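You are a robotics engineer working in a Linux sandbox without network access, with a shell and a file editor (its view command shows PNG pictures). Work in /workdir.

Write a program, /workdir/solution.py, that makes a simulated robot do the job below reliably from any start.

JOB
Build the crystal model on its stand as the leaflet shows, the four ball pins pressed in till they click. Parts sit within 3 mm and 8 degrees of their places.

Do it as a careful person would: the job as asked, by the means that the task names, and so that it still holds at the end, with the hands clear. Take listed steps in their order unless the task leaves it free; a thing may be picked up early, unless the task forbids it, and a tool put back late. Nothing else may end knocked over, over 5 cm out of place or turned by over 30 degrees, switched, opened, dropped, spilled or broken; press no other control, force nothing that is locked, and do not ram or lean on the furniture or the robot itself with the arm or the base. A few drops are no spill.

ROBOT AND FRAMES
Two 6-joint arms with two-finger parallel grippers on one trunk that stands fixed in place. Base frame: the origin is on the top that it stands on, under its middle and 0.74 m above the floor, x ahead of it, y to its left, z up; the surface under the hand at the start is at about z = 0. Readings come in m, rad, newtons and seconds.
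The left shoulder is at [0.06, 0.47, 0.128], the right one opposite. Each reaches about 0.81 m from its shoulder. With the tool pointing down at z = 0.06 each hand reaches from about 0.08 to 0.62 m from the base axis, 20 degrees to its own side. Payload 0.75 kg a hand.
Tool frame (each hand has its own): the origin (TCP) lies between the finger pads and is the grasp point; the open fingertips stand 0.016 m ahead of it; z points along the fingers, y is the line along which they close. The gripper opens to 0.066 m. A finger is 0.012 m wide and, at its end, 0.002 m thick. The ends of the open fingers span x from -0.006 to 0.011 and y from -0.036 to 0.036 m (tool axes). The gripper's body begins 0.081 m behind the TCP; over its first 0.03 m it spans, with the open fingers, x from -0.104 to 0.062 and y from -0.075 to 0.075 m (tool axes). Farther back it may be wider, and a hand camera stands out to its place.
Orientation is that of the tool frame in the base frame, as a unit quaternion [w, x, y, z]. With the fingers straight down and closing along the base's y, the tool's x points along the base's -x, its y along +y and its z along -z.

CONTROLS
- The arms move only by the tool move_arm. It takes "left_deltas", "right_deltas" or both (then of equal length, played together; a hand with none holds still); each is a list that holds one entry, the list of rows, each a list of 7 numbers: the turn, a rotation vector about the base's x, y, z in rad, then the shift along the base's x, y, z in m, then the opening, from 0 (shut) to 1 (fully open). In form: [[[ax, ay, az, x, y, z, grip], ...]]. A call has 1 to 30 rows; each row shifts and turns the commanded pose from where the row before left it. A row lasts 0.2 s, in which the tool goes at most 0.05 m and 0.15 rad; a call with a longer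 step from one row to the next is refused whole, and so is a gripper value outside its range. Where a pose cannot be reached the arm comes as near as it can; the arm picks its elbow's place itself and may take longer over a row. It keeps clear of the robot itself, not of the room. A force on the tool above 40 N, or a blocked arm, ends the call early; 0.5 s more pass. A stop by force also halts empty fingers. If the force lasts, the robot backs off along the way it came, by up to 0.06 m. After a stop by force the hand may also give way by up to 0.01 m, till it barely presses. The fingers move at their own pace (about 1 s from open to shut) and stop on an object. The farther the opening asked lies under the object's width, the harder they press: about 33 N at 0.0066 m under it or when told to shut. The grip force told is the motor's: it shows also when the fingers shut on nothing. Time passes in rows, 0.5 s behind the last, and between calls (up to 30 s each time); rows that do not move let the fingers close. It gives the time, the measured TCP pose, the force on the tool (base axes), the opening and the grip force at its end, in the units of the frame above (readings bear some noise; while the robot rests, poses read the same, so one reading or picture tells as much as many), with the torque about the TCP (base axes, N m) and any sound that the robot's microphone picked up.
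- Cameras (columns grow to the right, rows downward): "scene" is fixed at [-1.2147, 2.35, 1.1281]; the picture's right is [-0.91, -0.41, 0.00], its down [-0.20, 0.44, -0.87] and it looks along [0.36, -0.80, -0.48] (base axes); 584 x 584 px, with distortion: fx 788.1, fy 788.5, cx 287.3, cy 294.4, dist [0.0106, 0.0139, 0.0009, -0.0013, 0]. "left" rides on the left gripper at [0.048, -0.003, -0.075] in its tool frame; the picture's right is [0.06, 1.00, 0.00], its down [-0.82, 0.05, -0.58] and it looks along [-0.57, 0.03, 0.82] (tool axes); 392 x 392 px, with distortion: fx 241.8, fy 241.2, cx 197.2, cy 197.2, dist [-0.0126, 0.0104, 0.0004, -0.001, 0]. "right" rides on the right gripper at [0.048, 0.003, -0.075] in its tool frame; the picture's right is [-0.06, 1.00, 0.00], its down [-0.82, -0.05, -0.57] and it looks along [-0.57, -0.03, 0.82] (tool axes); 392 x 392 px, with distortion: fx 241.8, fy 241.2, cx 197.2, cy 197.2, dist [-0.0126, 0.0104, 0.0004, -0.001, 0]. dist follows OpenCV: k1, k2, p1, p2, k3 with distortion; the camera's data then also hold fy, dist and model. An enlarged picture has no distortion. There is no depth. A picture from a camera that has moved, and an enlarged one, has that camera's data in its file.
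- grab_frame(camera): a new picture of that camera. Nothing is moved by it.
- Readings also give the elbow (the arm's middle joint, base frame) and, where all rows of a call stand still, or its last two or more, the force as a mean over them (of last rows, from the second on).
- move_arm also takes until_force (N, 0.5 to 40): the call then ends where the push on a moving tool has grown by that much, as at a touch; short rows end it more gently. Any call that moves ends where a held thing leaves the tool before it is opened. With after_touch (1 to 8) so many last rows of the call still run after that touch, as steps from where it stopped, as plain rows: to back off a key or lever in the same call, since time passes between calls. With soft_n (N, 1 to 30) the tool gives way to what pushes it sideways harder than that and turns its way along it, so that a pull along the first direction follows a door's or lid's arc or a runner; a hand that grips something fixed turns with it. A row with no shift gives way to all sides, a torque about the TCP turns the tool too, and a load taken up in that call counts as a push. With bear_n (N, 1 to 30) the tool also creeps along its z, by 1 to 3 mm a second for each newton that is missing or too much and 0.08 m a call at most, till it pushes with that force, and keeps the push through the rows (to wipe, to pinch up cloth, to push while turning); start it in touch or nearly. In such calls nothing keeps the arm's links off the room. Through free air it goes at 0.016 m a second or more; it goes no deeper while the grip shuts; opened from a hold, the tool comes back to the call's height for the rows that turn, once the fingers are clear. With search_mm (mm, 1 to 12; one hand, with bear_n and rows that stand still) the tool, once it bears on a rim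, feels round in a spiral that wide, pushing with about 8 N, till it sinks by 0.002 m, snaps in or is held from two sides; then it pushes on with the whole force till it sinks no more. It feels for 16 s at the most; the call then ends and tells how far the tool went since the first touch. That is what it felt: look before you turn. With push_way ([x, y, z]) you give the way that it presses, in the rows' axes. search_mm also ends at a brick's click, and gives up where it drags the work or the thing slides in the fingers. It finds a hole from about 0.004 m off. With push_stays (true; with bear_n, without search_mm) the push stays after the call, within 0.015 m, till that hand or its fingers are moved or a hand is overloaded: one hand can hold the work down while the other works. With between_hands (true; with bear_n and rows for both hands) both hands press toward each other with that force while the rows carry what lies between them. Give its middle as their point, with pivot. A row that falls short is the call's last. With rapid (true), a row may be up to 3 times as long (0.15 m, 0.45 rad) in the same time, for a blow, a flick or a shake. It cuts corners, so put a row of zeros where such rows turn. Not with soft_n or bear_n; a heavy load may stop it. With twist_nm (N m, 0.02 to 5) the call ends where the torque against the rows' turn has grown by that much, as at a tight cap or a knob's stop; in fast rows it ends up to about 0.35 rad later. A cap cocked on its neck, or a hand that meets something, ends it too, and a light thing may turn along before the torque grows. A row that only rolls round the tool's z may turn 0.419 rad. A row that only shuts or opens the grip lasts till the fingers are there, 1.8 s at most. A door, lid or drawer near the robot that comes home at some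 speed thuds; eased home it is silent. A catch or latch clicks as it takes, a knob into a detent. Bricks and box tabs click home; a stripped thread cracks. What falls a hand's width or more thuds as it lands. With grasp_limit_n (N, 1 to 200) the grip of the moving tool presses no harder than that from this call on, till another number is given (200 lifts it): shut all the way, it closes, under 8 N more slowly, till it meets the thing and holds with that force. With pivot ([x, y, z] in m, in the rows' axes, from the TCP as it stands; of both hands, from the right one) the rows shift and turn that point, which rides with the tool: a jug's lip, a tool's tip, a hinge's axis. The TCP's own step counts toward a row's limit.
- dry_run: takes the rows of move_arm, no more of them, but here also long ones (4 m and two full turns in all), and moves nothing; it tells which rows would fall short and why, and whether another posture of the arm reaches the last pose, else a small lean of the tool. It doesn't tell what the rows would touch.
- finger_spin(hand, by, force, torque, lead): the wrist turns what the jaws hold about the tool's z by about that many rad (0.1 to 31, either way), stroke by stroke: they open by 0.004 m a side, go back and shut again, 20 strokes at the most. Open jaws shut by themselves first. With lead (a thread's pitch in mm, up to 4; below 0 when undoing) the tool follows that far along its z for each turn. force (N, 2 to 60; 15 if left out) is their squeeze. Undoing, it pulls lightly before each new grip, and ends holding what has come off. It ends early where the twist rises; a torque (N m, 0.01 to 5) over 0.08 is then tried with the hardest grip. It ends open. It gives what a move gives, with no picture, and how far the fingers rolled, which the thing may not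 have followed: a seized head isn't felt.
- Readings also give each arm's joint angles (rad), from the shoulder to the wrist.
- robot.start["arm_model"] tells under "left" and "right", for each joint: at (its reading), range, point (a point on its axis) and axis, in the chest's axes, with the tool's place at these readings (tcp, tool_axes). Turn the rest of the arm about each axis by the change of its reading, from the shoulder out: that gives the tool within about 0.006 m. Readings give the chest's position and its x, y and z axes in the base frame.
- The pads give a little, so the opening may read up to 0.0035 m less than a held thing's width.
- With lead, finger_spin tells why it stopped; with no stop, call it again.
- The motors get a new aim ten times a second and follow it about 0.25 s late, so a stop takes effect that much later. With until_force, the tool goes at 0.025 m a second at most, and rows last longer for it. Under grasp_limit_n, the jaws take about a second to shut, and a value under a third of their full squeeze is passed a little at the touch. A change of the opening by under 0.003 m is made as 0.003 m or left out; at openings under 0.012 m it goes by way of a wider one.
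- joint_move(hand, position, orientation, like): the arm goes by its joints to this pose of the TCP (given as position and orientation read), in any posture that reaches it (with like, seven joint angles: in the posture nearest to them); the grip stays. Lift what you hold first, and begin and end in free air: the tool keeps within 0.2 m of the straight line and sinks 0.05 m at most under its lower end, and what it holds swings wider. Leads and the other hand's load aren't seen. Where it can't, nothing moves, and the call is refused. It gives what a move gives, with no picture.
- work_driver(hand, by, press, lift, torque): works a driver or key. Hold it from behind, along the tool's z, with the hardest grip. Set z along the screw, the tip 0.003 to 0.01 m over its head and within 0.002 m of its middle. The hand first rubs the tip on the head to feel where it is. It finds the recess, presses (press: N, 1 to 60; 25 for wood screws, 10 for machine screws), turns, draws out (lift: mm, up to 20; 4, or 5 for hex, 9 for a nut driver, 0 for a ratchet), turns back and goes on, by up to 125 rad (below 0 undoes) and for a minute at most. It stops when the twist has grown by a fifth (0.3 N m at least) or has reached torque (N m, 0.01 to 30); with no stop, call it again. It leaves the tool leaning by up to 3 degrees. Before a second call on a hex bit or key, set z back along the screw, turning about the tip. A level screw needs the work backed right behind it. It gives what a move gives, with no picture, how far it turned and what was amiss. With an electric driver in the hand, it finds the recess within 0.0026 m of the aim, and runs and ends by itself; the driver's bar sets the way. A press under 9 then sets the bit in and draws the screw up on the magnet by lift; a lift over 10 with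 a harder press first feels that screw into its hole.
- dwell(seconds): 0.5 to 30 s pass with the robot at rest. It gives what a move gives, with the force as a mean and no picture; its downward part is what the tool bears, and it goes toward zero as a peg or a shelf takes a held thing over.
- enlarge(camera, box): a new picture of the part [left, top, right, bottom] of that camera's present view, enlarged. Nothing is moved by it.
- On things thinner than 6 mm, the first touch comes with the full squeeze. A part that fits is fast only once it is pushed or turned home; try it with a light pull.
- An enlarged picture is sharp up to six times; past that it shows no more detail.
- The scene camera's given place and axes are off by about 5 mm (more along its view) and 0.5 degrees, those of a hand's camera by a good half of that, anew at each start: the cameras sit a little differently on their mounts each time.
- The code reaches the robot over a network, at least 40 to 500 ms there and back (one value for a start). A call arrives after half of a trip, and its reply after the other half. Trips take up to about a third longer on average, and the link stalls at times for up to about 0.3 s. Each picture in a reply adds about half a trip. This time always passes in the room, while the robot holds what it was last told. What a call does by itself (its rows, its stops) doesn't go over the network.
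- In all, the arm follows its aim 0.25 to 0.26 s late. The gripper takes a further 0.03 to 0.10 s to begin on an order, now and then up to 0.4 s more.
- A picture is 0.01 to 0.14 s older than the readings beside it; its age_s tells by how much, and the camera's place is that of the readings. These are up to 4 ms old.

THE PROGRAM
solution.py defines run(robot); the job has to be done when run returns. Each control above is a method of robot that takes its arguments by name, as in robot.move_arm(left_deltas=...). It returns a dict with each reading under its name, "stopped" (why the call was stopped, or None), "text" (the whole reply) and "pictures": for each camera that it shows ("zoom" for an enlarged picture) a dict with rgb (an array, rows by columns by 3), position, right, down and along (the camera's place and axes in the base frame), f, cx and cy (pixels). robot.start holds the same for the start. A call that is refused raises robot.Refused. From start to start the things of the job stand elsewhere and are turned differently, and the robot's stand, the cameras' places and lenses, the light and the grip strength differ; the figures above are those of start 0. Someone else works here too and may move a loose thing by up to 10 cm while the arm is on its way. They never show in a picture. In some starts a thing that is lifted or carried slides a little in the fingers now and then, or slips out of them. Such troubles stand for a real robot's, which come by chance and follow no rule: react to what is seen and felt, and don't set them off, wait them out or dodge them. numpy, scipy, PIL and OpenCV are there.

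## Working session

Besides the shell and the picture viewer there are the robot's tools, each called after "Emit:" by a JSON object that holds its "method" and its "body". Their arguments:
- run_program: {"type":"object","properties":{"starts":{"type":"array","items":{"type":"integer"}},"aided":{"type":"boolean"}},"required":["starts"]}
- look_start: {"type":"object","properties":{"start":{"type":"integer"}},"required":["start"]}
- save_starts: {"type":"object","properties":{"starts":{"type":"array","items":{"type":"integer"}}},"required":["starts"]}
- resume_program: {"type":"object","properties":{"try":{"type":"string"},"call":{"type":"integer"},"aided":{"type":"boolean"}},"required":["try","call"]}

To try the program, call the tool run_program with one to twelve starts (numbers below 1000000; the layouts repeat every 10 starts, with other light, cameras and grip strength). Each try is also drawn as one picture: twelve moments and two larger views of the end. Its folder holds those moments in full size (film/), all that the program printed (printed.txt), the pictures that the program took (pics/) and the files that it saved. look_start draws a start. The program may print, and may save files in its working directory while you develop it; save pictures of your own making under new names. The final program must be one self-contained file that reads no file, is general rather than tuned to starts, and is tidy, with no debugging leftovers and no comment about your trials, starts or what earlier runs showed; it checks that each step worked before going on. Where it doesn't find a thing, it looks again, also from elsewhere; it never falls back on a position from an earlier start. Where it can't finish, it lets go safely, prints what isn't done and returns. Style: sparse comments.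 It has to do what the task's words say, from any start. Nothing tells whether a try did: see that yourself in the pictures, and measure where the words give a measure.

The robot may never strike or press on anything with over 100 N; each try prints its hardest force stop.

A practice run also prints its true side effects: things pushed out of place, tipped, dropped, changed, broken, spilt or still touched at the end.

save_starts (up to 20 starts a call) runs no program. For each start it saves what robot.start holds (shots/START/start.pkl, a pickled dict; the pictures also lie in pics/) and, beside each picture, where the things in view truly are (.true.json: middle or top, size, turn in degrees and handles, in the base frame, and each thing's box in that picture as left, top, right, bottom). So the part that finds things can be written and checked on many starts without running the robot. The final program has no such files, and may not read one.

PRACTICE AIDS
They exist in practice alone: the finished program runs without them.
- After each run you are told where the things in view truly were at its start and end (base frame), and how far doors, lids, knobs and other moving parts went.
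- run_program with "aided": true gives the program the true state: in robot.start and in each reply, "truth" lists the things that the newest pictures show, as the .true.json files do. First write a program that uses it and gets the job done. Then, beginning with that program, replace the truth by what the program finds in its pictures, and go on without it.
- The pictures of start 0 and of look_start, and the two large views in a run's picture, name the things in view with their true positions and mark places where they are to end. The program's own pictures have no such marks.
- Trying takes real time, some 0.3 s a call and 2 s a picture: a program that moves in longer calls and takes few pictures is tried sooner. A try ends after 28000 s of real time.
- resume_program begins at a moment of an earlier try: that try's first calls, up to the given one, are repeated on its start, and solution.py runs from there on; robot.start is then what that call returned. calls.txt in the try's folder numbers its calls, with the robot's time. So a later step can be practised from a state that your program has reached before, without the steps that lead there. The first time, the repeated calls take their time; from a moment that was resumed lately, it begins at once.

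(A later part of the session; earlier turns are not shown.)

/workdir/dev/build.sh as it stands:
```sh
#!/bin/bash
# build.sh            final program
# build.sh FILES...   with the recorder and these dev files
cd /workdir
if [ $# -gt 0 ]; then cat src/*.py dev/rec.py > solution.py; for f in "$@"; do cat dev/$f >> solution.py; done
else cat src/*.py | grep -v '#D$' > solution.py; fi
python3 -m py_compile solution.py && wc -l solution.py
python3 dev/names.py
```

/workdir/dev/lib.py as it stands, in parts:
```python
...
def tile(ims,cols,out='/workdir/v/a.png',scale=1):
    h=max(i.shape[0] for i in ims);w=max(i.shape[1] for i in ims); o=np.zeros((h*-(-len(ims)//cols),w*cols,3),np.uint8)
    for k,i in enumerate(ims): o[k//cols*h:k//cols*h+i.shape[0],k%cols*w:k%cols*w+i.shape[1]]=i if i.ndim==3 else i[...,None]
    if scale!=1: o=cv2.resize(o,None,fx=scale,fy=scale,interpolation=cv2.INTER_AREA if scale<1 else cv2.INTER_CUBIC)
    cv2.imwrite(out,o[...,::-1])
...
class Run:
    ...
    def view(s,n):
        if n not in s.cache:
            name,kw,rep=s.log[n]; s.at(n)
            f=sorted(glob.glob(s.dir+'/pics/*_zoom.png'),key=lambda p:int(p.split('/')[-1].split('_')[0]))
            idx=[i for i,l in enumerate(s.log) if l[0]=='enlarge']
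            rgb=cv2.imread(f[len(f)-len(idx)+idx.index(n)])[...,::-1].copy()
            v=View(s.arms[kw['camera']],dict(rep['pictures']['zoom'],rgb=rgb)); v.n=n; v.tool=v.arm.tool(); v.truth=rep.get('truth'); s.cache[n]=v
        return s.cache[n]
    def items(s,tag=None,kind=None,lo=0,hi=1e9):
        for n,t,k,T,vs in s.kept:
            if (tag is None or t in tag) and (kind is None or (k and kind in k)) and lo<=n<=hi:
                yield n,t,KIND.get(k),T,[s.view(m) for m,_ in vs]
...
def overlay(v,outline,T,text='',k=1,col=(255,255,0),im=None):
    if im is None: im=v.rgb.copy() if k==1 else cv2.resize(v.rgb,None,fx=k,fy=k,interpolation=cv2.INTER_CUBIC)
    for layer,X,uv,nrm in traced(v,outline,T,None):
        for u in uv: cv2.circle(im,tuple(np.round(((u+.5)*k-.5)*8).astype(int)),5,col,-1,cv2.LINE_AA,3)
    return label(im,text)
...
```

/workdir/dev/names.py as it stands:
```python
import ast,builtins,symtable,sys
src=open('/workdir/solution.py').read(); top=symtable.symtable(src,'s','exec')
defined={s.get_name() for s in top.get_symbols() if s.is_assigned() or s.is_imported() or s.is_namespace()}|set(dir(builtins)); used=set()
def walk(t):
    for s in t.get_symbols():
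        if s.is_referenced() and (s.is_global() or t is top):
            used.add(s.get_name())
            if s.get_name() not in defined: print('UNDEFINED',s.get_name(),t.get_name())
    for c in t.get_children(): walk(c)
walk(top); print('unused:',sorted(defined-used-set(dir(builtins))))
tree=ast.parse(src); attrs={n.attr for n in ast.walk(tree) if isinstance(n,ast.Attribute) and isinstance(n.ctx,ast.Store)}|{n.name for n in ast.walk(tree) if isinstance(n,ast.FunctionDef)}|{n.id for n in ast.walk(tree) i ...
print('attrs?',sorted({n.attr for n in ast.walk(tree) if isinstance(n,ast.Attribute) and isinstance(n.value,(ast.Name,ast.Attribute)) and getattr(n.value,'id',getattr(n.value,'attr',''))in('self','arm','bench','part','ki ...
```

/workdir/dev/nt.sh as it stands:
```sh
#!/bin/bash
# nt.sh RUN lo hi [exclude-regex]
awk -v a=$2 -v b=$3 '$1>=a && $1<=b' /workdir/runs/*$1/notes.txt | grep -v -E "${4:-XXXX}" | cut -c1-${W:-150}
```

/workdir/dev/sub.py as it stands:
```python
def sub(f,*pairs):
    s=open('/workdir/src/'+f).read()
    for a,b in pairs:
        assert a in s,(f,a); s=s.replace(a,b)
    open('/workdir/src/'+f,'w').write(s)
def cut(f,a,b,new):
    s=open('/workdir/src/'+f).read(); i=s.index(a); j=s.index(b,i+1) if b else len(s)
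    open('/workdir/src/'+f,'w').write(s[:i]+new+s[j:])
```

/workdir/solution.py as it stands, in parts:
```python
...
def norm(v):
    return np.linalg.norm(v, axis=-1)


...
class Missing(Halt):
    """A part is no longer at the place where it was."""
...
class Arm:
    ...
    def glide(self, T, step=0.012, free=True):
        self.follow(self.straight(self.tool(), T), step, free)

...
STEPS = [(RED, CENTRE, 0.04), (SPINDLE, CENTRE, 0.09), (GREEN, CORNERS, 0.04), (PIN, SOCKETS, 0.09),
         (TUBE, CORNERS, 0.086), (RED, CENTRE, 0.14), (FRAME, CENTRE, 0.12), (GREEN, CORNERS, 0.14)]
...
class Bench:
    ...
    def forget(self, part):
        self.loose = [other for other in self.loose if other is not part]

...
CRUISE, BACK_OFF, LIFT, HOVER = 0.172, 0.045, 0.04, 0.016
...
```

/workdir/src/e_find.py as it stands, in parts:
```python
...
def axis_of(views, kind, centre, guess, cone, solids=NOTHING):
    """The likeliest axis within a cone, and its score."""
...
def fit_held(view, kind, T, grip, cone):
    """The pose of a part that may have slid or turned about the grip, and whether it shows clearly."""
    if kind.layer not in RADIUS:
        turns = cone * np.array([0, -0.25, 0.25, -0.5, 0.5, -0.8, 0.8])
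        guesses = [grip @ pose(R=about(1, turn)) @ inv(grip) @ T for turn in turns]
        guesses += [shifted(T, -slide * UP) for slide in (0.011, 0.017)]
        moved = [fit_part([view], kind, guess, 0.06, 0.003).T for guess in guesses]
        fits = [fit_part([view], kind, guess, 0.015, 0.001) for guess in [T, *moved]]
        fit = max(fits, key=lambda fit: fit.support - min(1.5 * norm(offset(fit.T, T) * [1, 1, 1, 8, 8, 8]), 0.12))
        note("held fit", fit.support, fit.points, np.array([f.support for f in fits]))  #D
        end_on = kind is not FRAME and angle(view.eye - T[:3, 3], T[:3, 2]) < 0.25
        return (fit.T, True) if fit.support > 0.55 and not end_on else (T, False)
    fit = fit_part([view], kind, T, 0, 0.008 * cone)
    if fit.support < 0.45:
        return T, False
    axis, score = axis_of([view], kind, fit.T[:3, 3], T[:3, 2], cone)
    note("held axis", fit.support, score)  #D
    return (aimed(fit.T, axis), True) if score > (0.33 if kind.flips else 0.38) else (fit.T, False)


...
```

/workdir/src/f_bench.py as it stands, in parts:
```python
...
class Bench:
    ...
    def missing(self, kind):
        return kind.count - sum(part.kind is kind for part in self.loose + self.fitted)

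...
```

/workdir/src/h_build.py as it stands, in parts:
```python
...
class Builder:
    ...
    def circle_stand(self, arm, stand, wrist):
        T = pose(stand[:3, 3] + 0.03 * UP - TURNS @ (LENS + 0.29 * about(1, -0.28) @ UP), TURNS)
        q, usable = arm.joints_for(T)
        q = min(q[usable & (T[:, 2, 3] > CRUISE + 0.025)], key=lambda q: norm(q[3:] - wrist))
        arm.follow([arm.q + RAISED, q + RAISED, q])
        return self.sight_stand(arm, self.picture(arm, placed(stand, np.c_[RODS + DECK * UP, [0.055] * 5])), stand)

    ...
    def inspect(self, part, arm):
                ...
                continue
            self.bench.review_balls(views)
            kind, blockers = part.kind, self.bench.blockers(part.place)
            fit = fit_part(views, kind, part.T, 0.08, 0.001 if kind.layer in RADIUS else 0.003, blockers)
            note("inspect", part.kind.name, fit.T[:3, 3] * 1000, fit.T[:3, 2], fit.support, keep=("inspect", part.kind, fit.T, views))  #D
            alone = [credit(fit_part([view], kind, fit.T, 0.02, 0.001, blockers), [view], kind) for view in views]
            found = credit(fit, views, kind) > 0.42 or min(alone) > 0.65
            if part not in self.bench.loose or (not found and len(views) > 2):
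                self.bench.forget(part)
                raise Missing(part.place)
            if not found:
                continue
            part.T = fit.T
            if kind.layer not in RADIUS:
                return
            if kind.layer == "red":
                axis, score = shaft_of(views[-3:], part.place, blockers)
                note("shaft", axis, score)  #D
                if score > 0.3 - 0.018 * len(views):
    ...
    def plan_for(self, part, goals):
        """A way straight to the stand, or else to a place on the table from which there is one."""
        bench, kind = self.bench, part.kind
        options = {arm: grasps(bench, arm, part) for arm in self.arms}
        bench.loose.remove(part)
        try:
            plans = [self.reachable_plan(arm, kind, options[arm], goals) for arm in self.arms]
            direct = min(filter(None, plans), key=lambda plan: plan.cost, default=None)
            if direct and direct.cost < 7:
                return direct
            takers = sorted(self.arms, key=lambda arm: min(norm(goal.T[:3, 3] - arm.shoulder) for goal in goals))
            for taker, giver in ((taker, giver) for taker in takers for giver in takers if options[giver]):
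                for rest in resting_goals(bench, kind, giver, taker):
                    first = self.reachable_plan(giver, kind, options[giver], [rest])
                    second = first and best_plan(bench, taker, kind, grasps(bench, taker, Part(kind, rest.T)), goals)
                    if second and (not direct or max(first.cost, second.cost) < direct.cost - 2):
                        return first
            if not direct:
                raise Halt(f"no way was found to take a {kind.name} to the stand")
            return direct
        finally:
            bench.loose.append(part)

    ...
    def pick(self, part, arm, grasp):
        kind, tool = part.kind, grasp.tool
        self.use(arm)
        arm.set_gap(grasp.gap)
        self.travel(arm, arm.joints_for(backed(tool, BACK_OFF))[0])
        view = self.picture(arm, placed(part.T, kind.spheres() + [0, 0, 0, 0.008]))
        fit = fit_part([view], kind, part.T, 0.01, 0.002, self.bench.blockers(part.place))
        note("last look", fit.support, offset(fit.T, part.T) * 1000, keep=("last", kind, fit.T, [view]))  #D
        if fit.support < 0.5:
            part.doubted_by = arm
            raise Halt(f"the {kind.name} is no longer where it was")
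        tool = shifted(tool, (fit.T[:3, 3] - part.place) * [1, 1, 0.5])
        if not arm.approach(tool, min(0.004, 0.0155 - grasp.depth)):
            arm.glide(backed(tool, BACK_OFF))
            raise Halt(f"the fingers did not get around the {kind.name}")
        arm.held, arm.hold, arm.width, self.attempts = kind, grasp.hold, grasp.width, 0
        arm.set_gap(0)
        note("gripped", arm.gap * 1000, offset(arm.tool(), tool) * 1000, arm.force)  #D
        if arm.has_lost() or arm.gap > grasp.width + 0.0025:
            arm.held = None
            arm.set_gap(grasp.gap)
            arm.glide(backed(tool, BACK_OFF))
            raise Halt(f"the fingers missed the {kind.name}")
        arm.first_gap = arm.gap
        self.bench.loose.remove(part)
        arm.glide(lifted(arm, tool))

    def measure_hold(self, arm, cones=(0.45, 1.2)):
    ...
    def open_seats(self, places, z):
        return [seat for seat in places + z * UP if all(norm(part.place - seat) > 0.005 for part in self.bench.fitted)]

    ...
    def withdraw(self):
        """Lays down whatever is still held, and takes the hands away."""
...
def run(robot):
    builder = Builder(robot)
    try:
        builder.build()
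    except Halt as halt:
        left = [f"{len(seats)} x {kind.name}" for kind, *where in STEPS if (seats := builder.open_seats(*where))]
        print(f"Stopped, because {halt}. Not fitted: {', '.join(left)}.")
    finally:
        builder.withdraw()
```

```bash
cd /workdir/dev && cat > e.py <<'E'
from sub import *
sub('e_find.py',
("""    axis, score = axis_of([view], kind, fit.T[:3, 3], T[:3, 2], cone)
""","""    near, far = (axis_of([view], kind, fit.T[:3, 3], T[:3, 2], width) for width in (0.04, cone))
    axis, score = far if far[1] > near[1] + 0.06 else near
"""))
E
python3 e.py; cd ..; for a in "106 436 452" "106 660 675" "103 758 772" "107 415 428" "107 545 556"; do set -- $a; W=140 dev/nt.sh 020_start$1 $2 $3 "push"; echo; done
```

```text
437 gripped 26.9 [-2.33 -0.92 -2.91 -0.37 0.63 -0.93] [ 1.7 -4.8 3.3]
438 ==== ball pin 1
439 held axis 0.967 0.663
439 hold True [-4.37 19.26 -2.32 -0.12 0.5 -1.58]
441 stand 0.758 178 {'brass': 21, 'wood': 29, 'red': 29, 'green': 32, 'light': 24} [-2.46 -1.1 -0.15 1.17 -0.6 -0.06]
442 held axis 0.964 0.571
442 hold True [ 0.73 -1.39 -0.23 -0.27 -0.4 0.03]
444 hold False [0. 0. 0. 0. 0. 0.]
445 hold False [0. 0. 0. 0. 0. 0.]
445 HALT the ball pin cannot be made out in the fingers
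445 ==== ball pin 1
446 hold False [0. 0. 0. 0. 0. 0.]
447 hold False [0. 0. 0. 0. 0. 0.]
449 stand 0.911 225 {'brass': 28, 'wood': 55, 'red': 39, 'green': 48, 'light': 35} [-4.97 -0.75 0. -0.6 -0.08 0.43]
450 held axis 0.964 0.688
450 hold True [-2.37 3.02 1.25 0.2 0.17 0.22]
452 held axis 0.567 0.524
452 hold True [-2.19 5.16 0.35 -0.34 -0.22 0.88]

661 stand 0.815 124 {'brass': 6, 'wood': 25, 'red': 47, 'green': 18, 'light': 5} [-2.46 0.7 -0.69 0.49 -0.26 0.42]
662 held axis 0.92 0.122
662 hold False [-0. 0. -0. 0.32 0.23 0.1 ]
663 held axis 0.84 0.159
663 hold False [0. 0. 0. 0.3 0.2 0.15]
665 held axis 0.84 0.138
665 hold False [ 0. 0. 0. -0.2 0.13 -0.54]
666 held axis 0.84 0.223
666 hold False [ 0. -0. 0. -0.15 0.1 -0.61]
666 HALT the green bead cannot be made out in the fingers
666 ==== green bead 4
667 held axis 0.88 0.129
667 hold False [ 0. -0. 0. -0.03 0.01 0.05]
668 held axis 0.8 0.236
668 hold False [ 0. -0. 0. -0.01 -0.01 0.04]
670 stand 0.743 140 {'brass': 11, 'wood': 17, 'red': 48, 'green': 14, 'light': 14} [-3.33 0.96 1.89 -0.21 -0.31 0.5 ]
671 held axis 0.88 0.178
671 hold False [0. 0. 0. 0.29 0.16 0.24]
672 held axis 0.88 0.175
672 hold False [0. 0. 0. 0.27 0.14 0.31]
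674 held axis 0.76 0.132
674 hold False [ 0. -0. 0. -0.44 -0.01 -0.23]
675 held axis 0.64 0.256
675 hold False [ 0. -0. 0. 0.09 0.27 -1.1 ]

759 stand 0.612 129 {'brass': 13, 'wood': 10, 'red': 33, 'green': 11, 'light': 12} [-0.04 1.43 -0.36 -0.05 0.46 0.24]
760 held axis 0.862 0.204
760 hold False [-0. -0. -0. 0.18 0.13 -0.46]
761 held axis 0.862 0.2
761 hold False [-0. -0. -0. 0.07 0.11 -0.12]
763 held axis 1 0.174
763 hold False [ 0. -0. 0. 0.56 0.18 0.25]
764 held axis 1 0.186
764 hold False [ 0. -0. 0. 0.59 0.14 0.39]
764 HALT the green bead cannot be made out in the fingers
764 ==== green bead 2
765 held axis 1 0.176
765 hold False [ 0. -0. 0. 0.01 0.02 -0.02]
766 held axis 1 0.21
766 hold False [ 0. -0. 0. 0.01 -0.01 -0.03]
768 stand 0.763 139 {'brass': 12, 'wood': 18, 'red': 36, 'green': 24, 'light': 16} [ 0.09 2.47 -3.41 0.36 -0.42 -0.27]
769 held axis 0.967 0.206
769 hold False [-0. -0. -0. -0.69 -0.14 -0.53]
770 held axis 0.967 0.228
770 hold False [-0. -0. -0. -0.68 -0.13 -0.51]
772 held axis 0.9 0.189
772 hold False [ 0. -0. 0. 0.04 -0.2 -0.26]

416 stand 0.872 125 {'brass': 9, 'wood': 22, 'red': 40, 'green': 22, 'light': 16} [ 0.22 0.44 5.46 0.49 0.46 -0.51]
417 held axis 0.897 0.551
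417 hold True [-1.1 -1.43 1.11 0.21 -0.32 0.38]
419 held axis 0.69 0.518
419 hold True [ 2.68 8.45 -2.67 -0.24 0.32 -0.4 ]
420 hover stand 0.452 62 {'brass': 4, 'wood': 11, 'red': 3, 'green': 5, 'light': 5} [ 0.09 0.19 -1.76 -0.76 -0.58 0.1 ]
422 stand 0.752 161 {'brass': 19, 'wood': 22, 'red': 39, 'green': 26, 'light': 15} [-0.48 5.07 -0.11 -0.33 0.15 -0.3 ]
422 HALT the stand was not where it had been
422 ==== ball pin 1
423 held axis 0.931 0.521
423 hold True [ -2.39 -11.43 2.34 0.33 -0.07 0.1 ]
425 stand 0.762 164 {'brass': 17, 'wood': 23, 'red': 39, 'green': 29, 'light': 17} [-0.2 5.61 -0.07 0.03 0.05 -0.26]
426 held axis 1 0.469
426 hold True [-0.89 1.3 0.9 0.46 1.12 -0.41]
428 held axis 0.786 0.554
428 hold True [ 1.78 1.97 -1.78 -0.27 -0.88 0.19]

545 ==== black tube 1
546 held fit 0.872 47 [0.87 0.87 0.91 0.87 0.45 0.51 0.47 0.31 0.48 0.39]
546 hold True [ 1.71 -13.15 -1.28 -1.27 0.3 0.93]
548 held fit 0.913 46 [0.91 0.89 0.93 0.91 0.62 0.57 0.33 0.4 0.52 0.44]
548 hold True [ 2.02 -5.24 -1.48 0.08 -0.47 -0.35]
549 hover stand 0.36 20 {'light': 9} [ 0.01 -0.19 1.95 -1.29 -0.24 -0.06]
551 stand 0.885 130 {'brass': 14, 'wood': 17, 'red': 42, 'green': 22, 'light': 20} [ 0.43 -0.23 11.68 -0.14 -0.19 0.23]
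551 HALT the stand was not where it had been
551 ==== black tube 1
552 held fit 0.913 46 [0.89 0.91 0.91 0.87 0.5 0.45 0.37 0.48 0.29 0.14]
552 hold True [ 6.26 -1.59 -4.49 0.11 0.29 -0.33]
554 held fit 0.957 46 [0.96 0.91 0.92 0.96 0.44 0.55 0.37 0.37 0.48 0.47]
554 hold True [-3.18 -5.32 2.19 0.36 0.02 -0.23]
555 hover stand 0.48 20 {'light': 12} [ 0.03 -0.07 0.71 -0.55 -0.31 -0.04]
```

```bash
cd /workdir && W=140 dev/nt.sh 020_start106 644 660 "push|held"; W=140 dev/nt.sh 020_start106 676 695 "push|held|hold";  W=140 dev/nt.sh 020_start103 740 757 "push|held"; cd dev; python3 - <<'E'
from lib import *
ims=[]
for name,ns in (('020_start106',(444,662,665)),('020_start103',(760,763))):
    r=Run(name)
    for n,t,k,T,vs in r.items('hold',lo=min(ns),hi=max(ns)):
        if n in ns: ims.append(overlay(vs[0],k.outline,T,str(n)))
r=Run('020_start107')
for n,t,k,T,vs in r.items('stand',lo=549,hi=549): ims.append(overlay(vs[0],stand_outline,T,str(n)))
tile(ims,3,scale=1.1)
E
```

```text
647 inspect green bead [556.68 184.41 17.53] [0. 0. 1.] 0.672
647 bore [ 0.17 -0.51 0.84] 0.487 0.865
647 plan left 5.65 4.43 lean 19.5 [-0.69 0.35 -0.63] [3. 0. 9.] 0.052 [ 0.26 -0.02 0.14] 0
651 last look 0.855 [ 0. 0. -0. 0.23 0.62 0.32]
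656 gripped 32.3 [ 0.4 1.14 -0.88 -0.38 0.43 -1.57] [-1. 0.3 0.6]
657 ==== green bead 4
658 hold False [-0. 0. -0. -1.12 -0.07 -1.24]
659 hold False [-0. 0. -0. -1.36 -0.11 -0.97]
676 hover stand 0.778 144 {'wood': 11, 'red': 39, 'green': 7, 'light': 55} [-0.82 -0.14 -0.53 0.23 -0.28 0.58]
683 entered [[ -0.11 0.13 -13.01]] [ 1.4 -1.9 4.3]
684 down 0 [-1.13 -1.24 0.63 -0.06 -0.22 0.61] [1.8 0. 4.3]
687 seated 0.933 60 [ 0. -0. 0. 0.63 -0.13 0.66]
687 ==== green bead 3
691 inspect green bead [120.97 357.49 18.66] [-0. -0. 1.] 0.914
691 bore [-0. -0. 1.] 0.61 0.945
693 refused grasp [ 1.13 0.17 2.4 -0.03 1.42 0.07] [36.34 5.3 24.33]
694 refused grasp [ 1.12 0.05 2.47 -0.02 1.33 0.06] [29.23 2.28 22.07]
695 refused grasp [1.03 0.18 2.39 0.04 1.43 0.12] [35.48 3.02 24.15]
740 seated 0.953 64 [-0. -0. 0. 0.16 0.21 -0.44]
740 ==== green bead 2
744 inspect green bead [180.51 499.48 17.28] [ 0. -0. 1.] 0.766
744 bore [ 0.74 -0.64 0.21] 0.342 0.525
746 inspect green bead [180.45 499.43 17.55] [ 0. -0. 1.] 0.812
746 bore [ 0.74 -0.65 0.2 ] 0.502 0.76
748 plan left 5.78 4.63 lean 37.2 [-0.57 -0.37 -0.73] [ 3. -0. 7.] 0.052 [0.24 0.01 0.14] 0
751 last look 1 [ 0. -0. -0. 0.41 0.51 -0.24]
754 gripped 32.7 [-0.03 2.93 2.42 -0.24 0.4 -0.74] [ 4.3 -0.7 4.1]
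755 ==== green bead 2
756 hold False [-0. 0. -0. -0.19 0.33 0.09]
757 hold False [ 0. 0. -0. -0.18 0.33 0.1 ]
```

View /workdir/v/a.png

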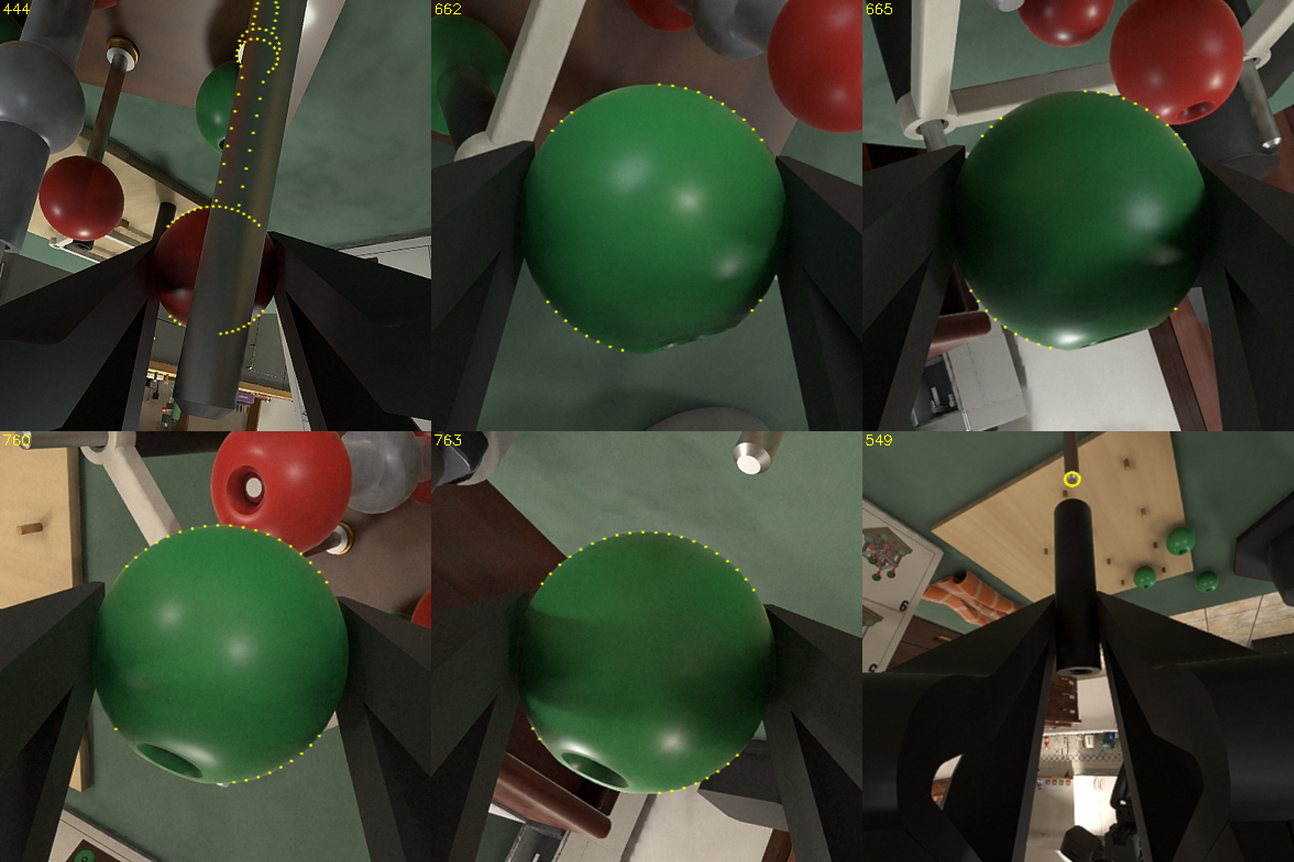

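```bash
cd /workdir/dev && cat > e.py <<'E'
from sub import *
sub('h_build.py',
("""            self.bench.loose.remove(part)
            raise Missing(part.place)
""","""            self.bench.forget(part)
            raise Missing(part.place)
"""),
("""        self.bench.loose.remove(part)
        arm.glide(lifted""","""        self.bench.forget(part)
        arm.glide(lifted"""),
("""        bench.loose.remove(part)
        try:""","""        bench.forget(part)
        try:"""),
("""        q = min(q[usable & (T[:, 2, 3] > CRUISE + 0.025)], key=lambda q: norm(q[3:] - wrist))
""","""        q = min(q[usable & (T[:, 2, 3] > CRUISE + 0.025)], key=lambda q: norm(q[3:] - wrist), default=arm.q)
"""),
("""        left = [f"{len(seats)} x {kind.name}" for kind, *where in STEPS if (seats := builder.open_seats(*where))]
        print(f"Stopped, because {halt}. Not fitted: {', '.join(left)}.")
    finally:
        builder.withdraw()
""","""        print(f"Stopped, because {halt}.")
    finally:
        left = [f"{len(seats)} x {kind.name}" for kind, *where in STEPS if (seats := builder.open_seats(*where))]
        print(f"Not fitted: {', '.join(left)}." if left else "The model is built.")
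        builder.withdraw()
"""))
E
python3 e.py; cd ..; dev/build.sh; ls runs/020_start109; ls runs/020_start109/film | head -30; ls runs/020_start109/pics | tail -4; grep -n -i "snap\|left the" runs/020_start109/calls.txt | head; sed -n 410,414p runs/020_start109/calls.txt | cut -c1-250; grep -n '"""' solution.py | cut -c1-150 | head -80
```

```text
2114 solution.py
unused: ['run']
attrs? ['sum']
calls.txt
film
film.png
log.pkl
notes.txt
pics
printed.txt
solution.py
00_0s.png
01_39s.png
02_93s.png
03_132s.png
04_251s.png
05_347s.png
06_538s.png
07_741s.png
08_917s.png
09_1081s.png
10_1334s.png
11_1530s.png
871_zoom.json
871_zoom.png
875_zoom.json
875_zoom.png
410 798.3 s move_arm
411 798.4 s enlarge
412 800.5 s move_arm
413 802.8 s move_arm
414 805.7 s move_arm
1:"""Builds the perovskite cell on its stand, in the leaflet's order.
6:"""
57:    """The smallest rotation that takes direction a to direction b."""
116:    """Evenly spread directions, or the share of them that is nearest to straight up."""
138:    """A step cannot go on as planned."""
143:    """The robot has held an arm back from its own body."""
147:    """A part is no longer at the place where it was."""
183:        """The nominal tool pose, and a point on each joint's axis with that axis."""
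222:        """How each calibration value turns and shifts the camera, about the base's origin."""
233:        """Joint readings at which the tool truly has the pose T, and whether they are usable."""
274:        """Moves through joint readings, with commands that lead them by the sag and the friction."""
311:        """Corrects the pose until a point of the tool is over its aim."""
320:        """Moves along the fingers to the pose, easing off at a touch, and tells whether it got within the slack."""
339:        """Winds up the soft joints, step by step, for a straight push at a point of the tool till something clicks."""
366:    """A picture of a hand camera, placed by its arm's calibration."""
394:        """An image in which the named material stands out bright."""
400:        """The direction of the edge at each pixel, faint or strong, as a vector of the doubled angle."""
439:    """How far the table's green is tinted in these pictures."""
454:    """How far along each normal the layer falls off most steeply, and by how much."""
477:    """Round things of a colour, each as its direction in the camera's frame and its angular radius."""
523:    """The layer as seen on the level z, indexed by x and y; nan where no picture shows it."""
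547:    """The top edges of a board, but for those whose side faces the eye squarely."""
563:    """The arcs of a cylinder's two ends that belong to its silhouette."""
576:    """Orientations with these z axes whose x axes are turned to the eye."""
586:    """The stretch of a line that is neither before nor behind these spheres."""
593:    """The outline's points that this picture shows, with their pixels and outward normals."""
614:    """Moves an outline onto the edges in the pictures, starting from a pose known to within a spread."""
639:    """Where, and at which yaw, a pattern (+1 inside, -1 around it) fits a top view best."""
682:    """A sort of part: a ball, a stem or both, reaching down to its foot."""
697:        """The edges that tell its axis, for an eye on the side of +x and +z."""
791:    """Fits an arm's joint, base and camera errors so that its pictures agree on the balls and the boards."""
830:        """Takes in one picture's fit of a board that lies flat at about T."""
881:    """Fits the stand, with the balls that are already on it."""
893:    """Finds the stand by its wood, or by its balls once they cover it."""
925:    """The centres on which two or more pictures agree, the surest first."""
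951:    """How well each row of points stands out from both its sides, as a thin rod there would."""
968:    """How clearly the bore of a bead, or the shaft and collar of a pin, would show along each axis."""
996:    """The likeliest axis within a cone, and its score."""
1006:    """The axis of a pin that rests with its ball at the centre, and its score."""
1019:    """Fits a part that may have turned and shifted about so far from the pose T."""
1026:    """A fit's support, lessened where a black, grey or white part would look coloured, as shadows do."""
1037:    """The pose of a part that may have slid or turned about the grip, and whether it shows clearly."""
1056:    """The nearest pictures that show a point."""
1062:    """Poses of spindles or tubes, standing or lying, wherever their colour shows in a top view."""
1075:    """The likeliest pose of a spindle or tube that stands or lies near a point of a surface."""
1138:    """Spheres that cover the hand and the forearm at these joint readings."""
1149:    """A box with rounded edges; it also serves as a ball or a rod."""
1164:    """The room that each set of spheres has from the table and the solids."""
1189:    """What is known of the things on the table. Fitted parts are kept in the stand's frame."""
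1213:        """The beads' tray on the left has pegs; the other has a rack and two rests."""
1238:        """Whatever may hide an edge, leaving out the part at one place."""
1263:        """Whether a loose part is on a rod or in a socket, where it cannot simply be picked up."""
1277:        """Brings the loose beads and pins up to date with these pictures."""
1301:        """Adds the spindles, tubes or frame that these pictures show, as far as any are missing."""
1361:    """How much a way up has to lean away from the arm's own foot."""
1370:    """Roughly how far the hand, where the robot believes it to be, is from the zone kept free around its foot."""
1378:    """Tool orientations with their gripped points, and what speaks against each."""
1427:    """The cheapest way to bring a part, in one of these grasps, to one of these goals; None if there is none."""
1475:    """Ways to leave a part on the table so that the taker can grip it well: standing, lying, or as it is held."""
1504:    """An arm and a tool pose that set both fingertips on top of a pin's ball."""
1518:    """Joint readings from which the hand's camera has X in plain view; penalty rates the directions from X."""
1539:    """Joint readings that lead to the goal well clear of everything: up, across and down."""
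1600:    """A low direction from X that shows what these pictures do not, on the arm's side if that will do."""
1628:        """A picture of the whole view, or enlarged around some spheres."""
1642:        """Takes a picture of a place, from a wanted direction or else from a new one."""
1712:        """Fits the stand in this picture, or else searches a wide one for it."""
1723:        """Shifts both arms' frames halfway toward each other, so that they agree on the stand."""
1777:        """Measures a loose part from two sides, or from more until its axis shows."""
1814:        """A way straight to the stand, or else to a place on the table from which there is one."""
1837:        """The best plan whose grasp the robot itself allows; others are struck from the options."""
1877:        """Finds how the part sits in the fingers, and tells whether that showed clearly."""
1910:        """Lays the held part on the table: at the goal if it can, or else wherever there is room."""
1931:        """Threads the held part on its rod, or sets it in its socket, and lets go."""
1960:        """The stand's pose as this hand sees it from where it hovers."""
1972:        """Brings the part's feet just above their places, anew if it slides in the fingers meanwhile."""
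1981:        """Starts the part on its rod or in its socket. The joints stick, so this may take a second push."""
1995:        """Presses a pin home, and checks that the part has come to rest in its seat."""
2041:        """Does the next thing that brings a part of this kind to one of the seats."""
2093:        """Lays down whatever is still held, and takes the hands away."""
```

```bash
cd /workdir/dev && cat > e.py <<'E'
from sub import *
sub('e_find.py',('"""Poses of spindles or tubes, standing or lying, wherever their colour shows in a top view."""','"""The places where the colour of a standing or lying spindle or tube shows in a top view."""'))
sub('f_bench.py',('that these pictures show, as far as any are missing."""','that these pictures show; doubtful ones only while any are missing."""'))
E
python3 e.py; cd ..; dev/build.sh; awk 'length>120' solution.py; grep -nE "open\(|pickle|note\(|truth|import os|#D" solution.py; rm -rf __pycache__; df -h /workdir | tail -1
```

```text
2114 solution.py
unused: ['run']
attrs? ['sum']
/dev/vda        252G  5.4G   76G   7% /
```

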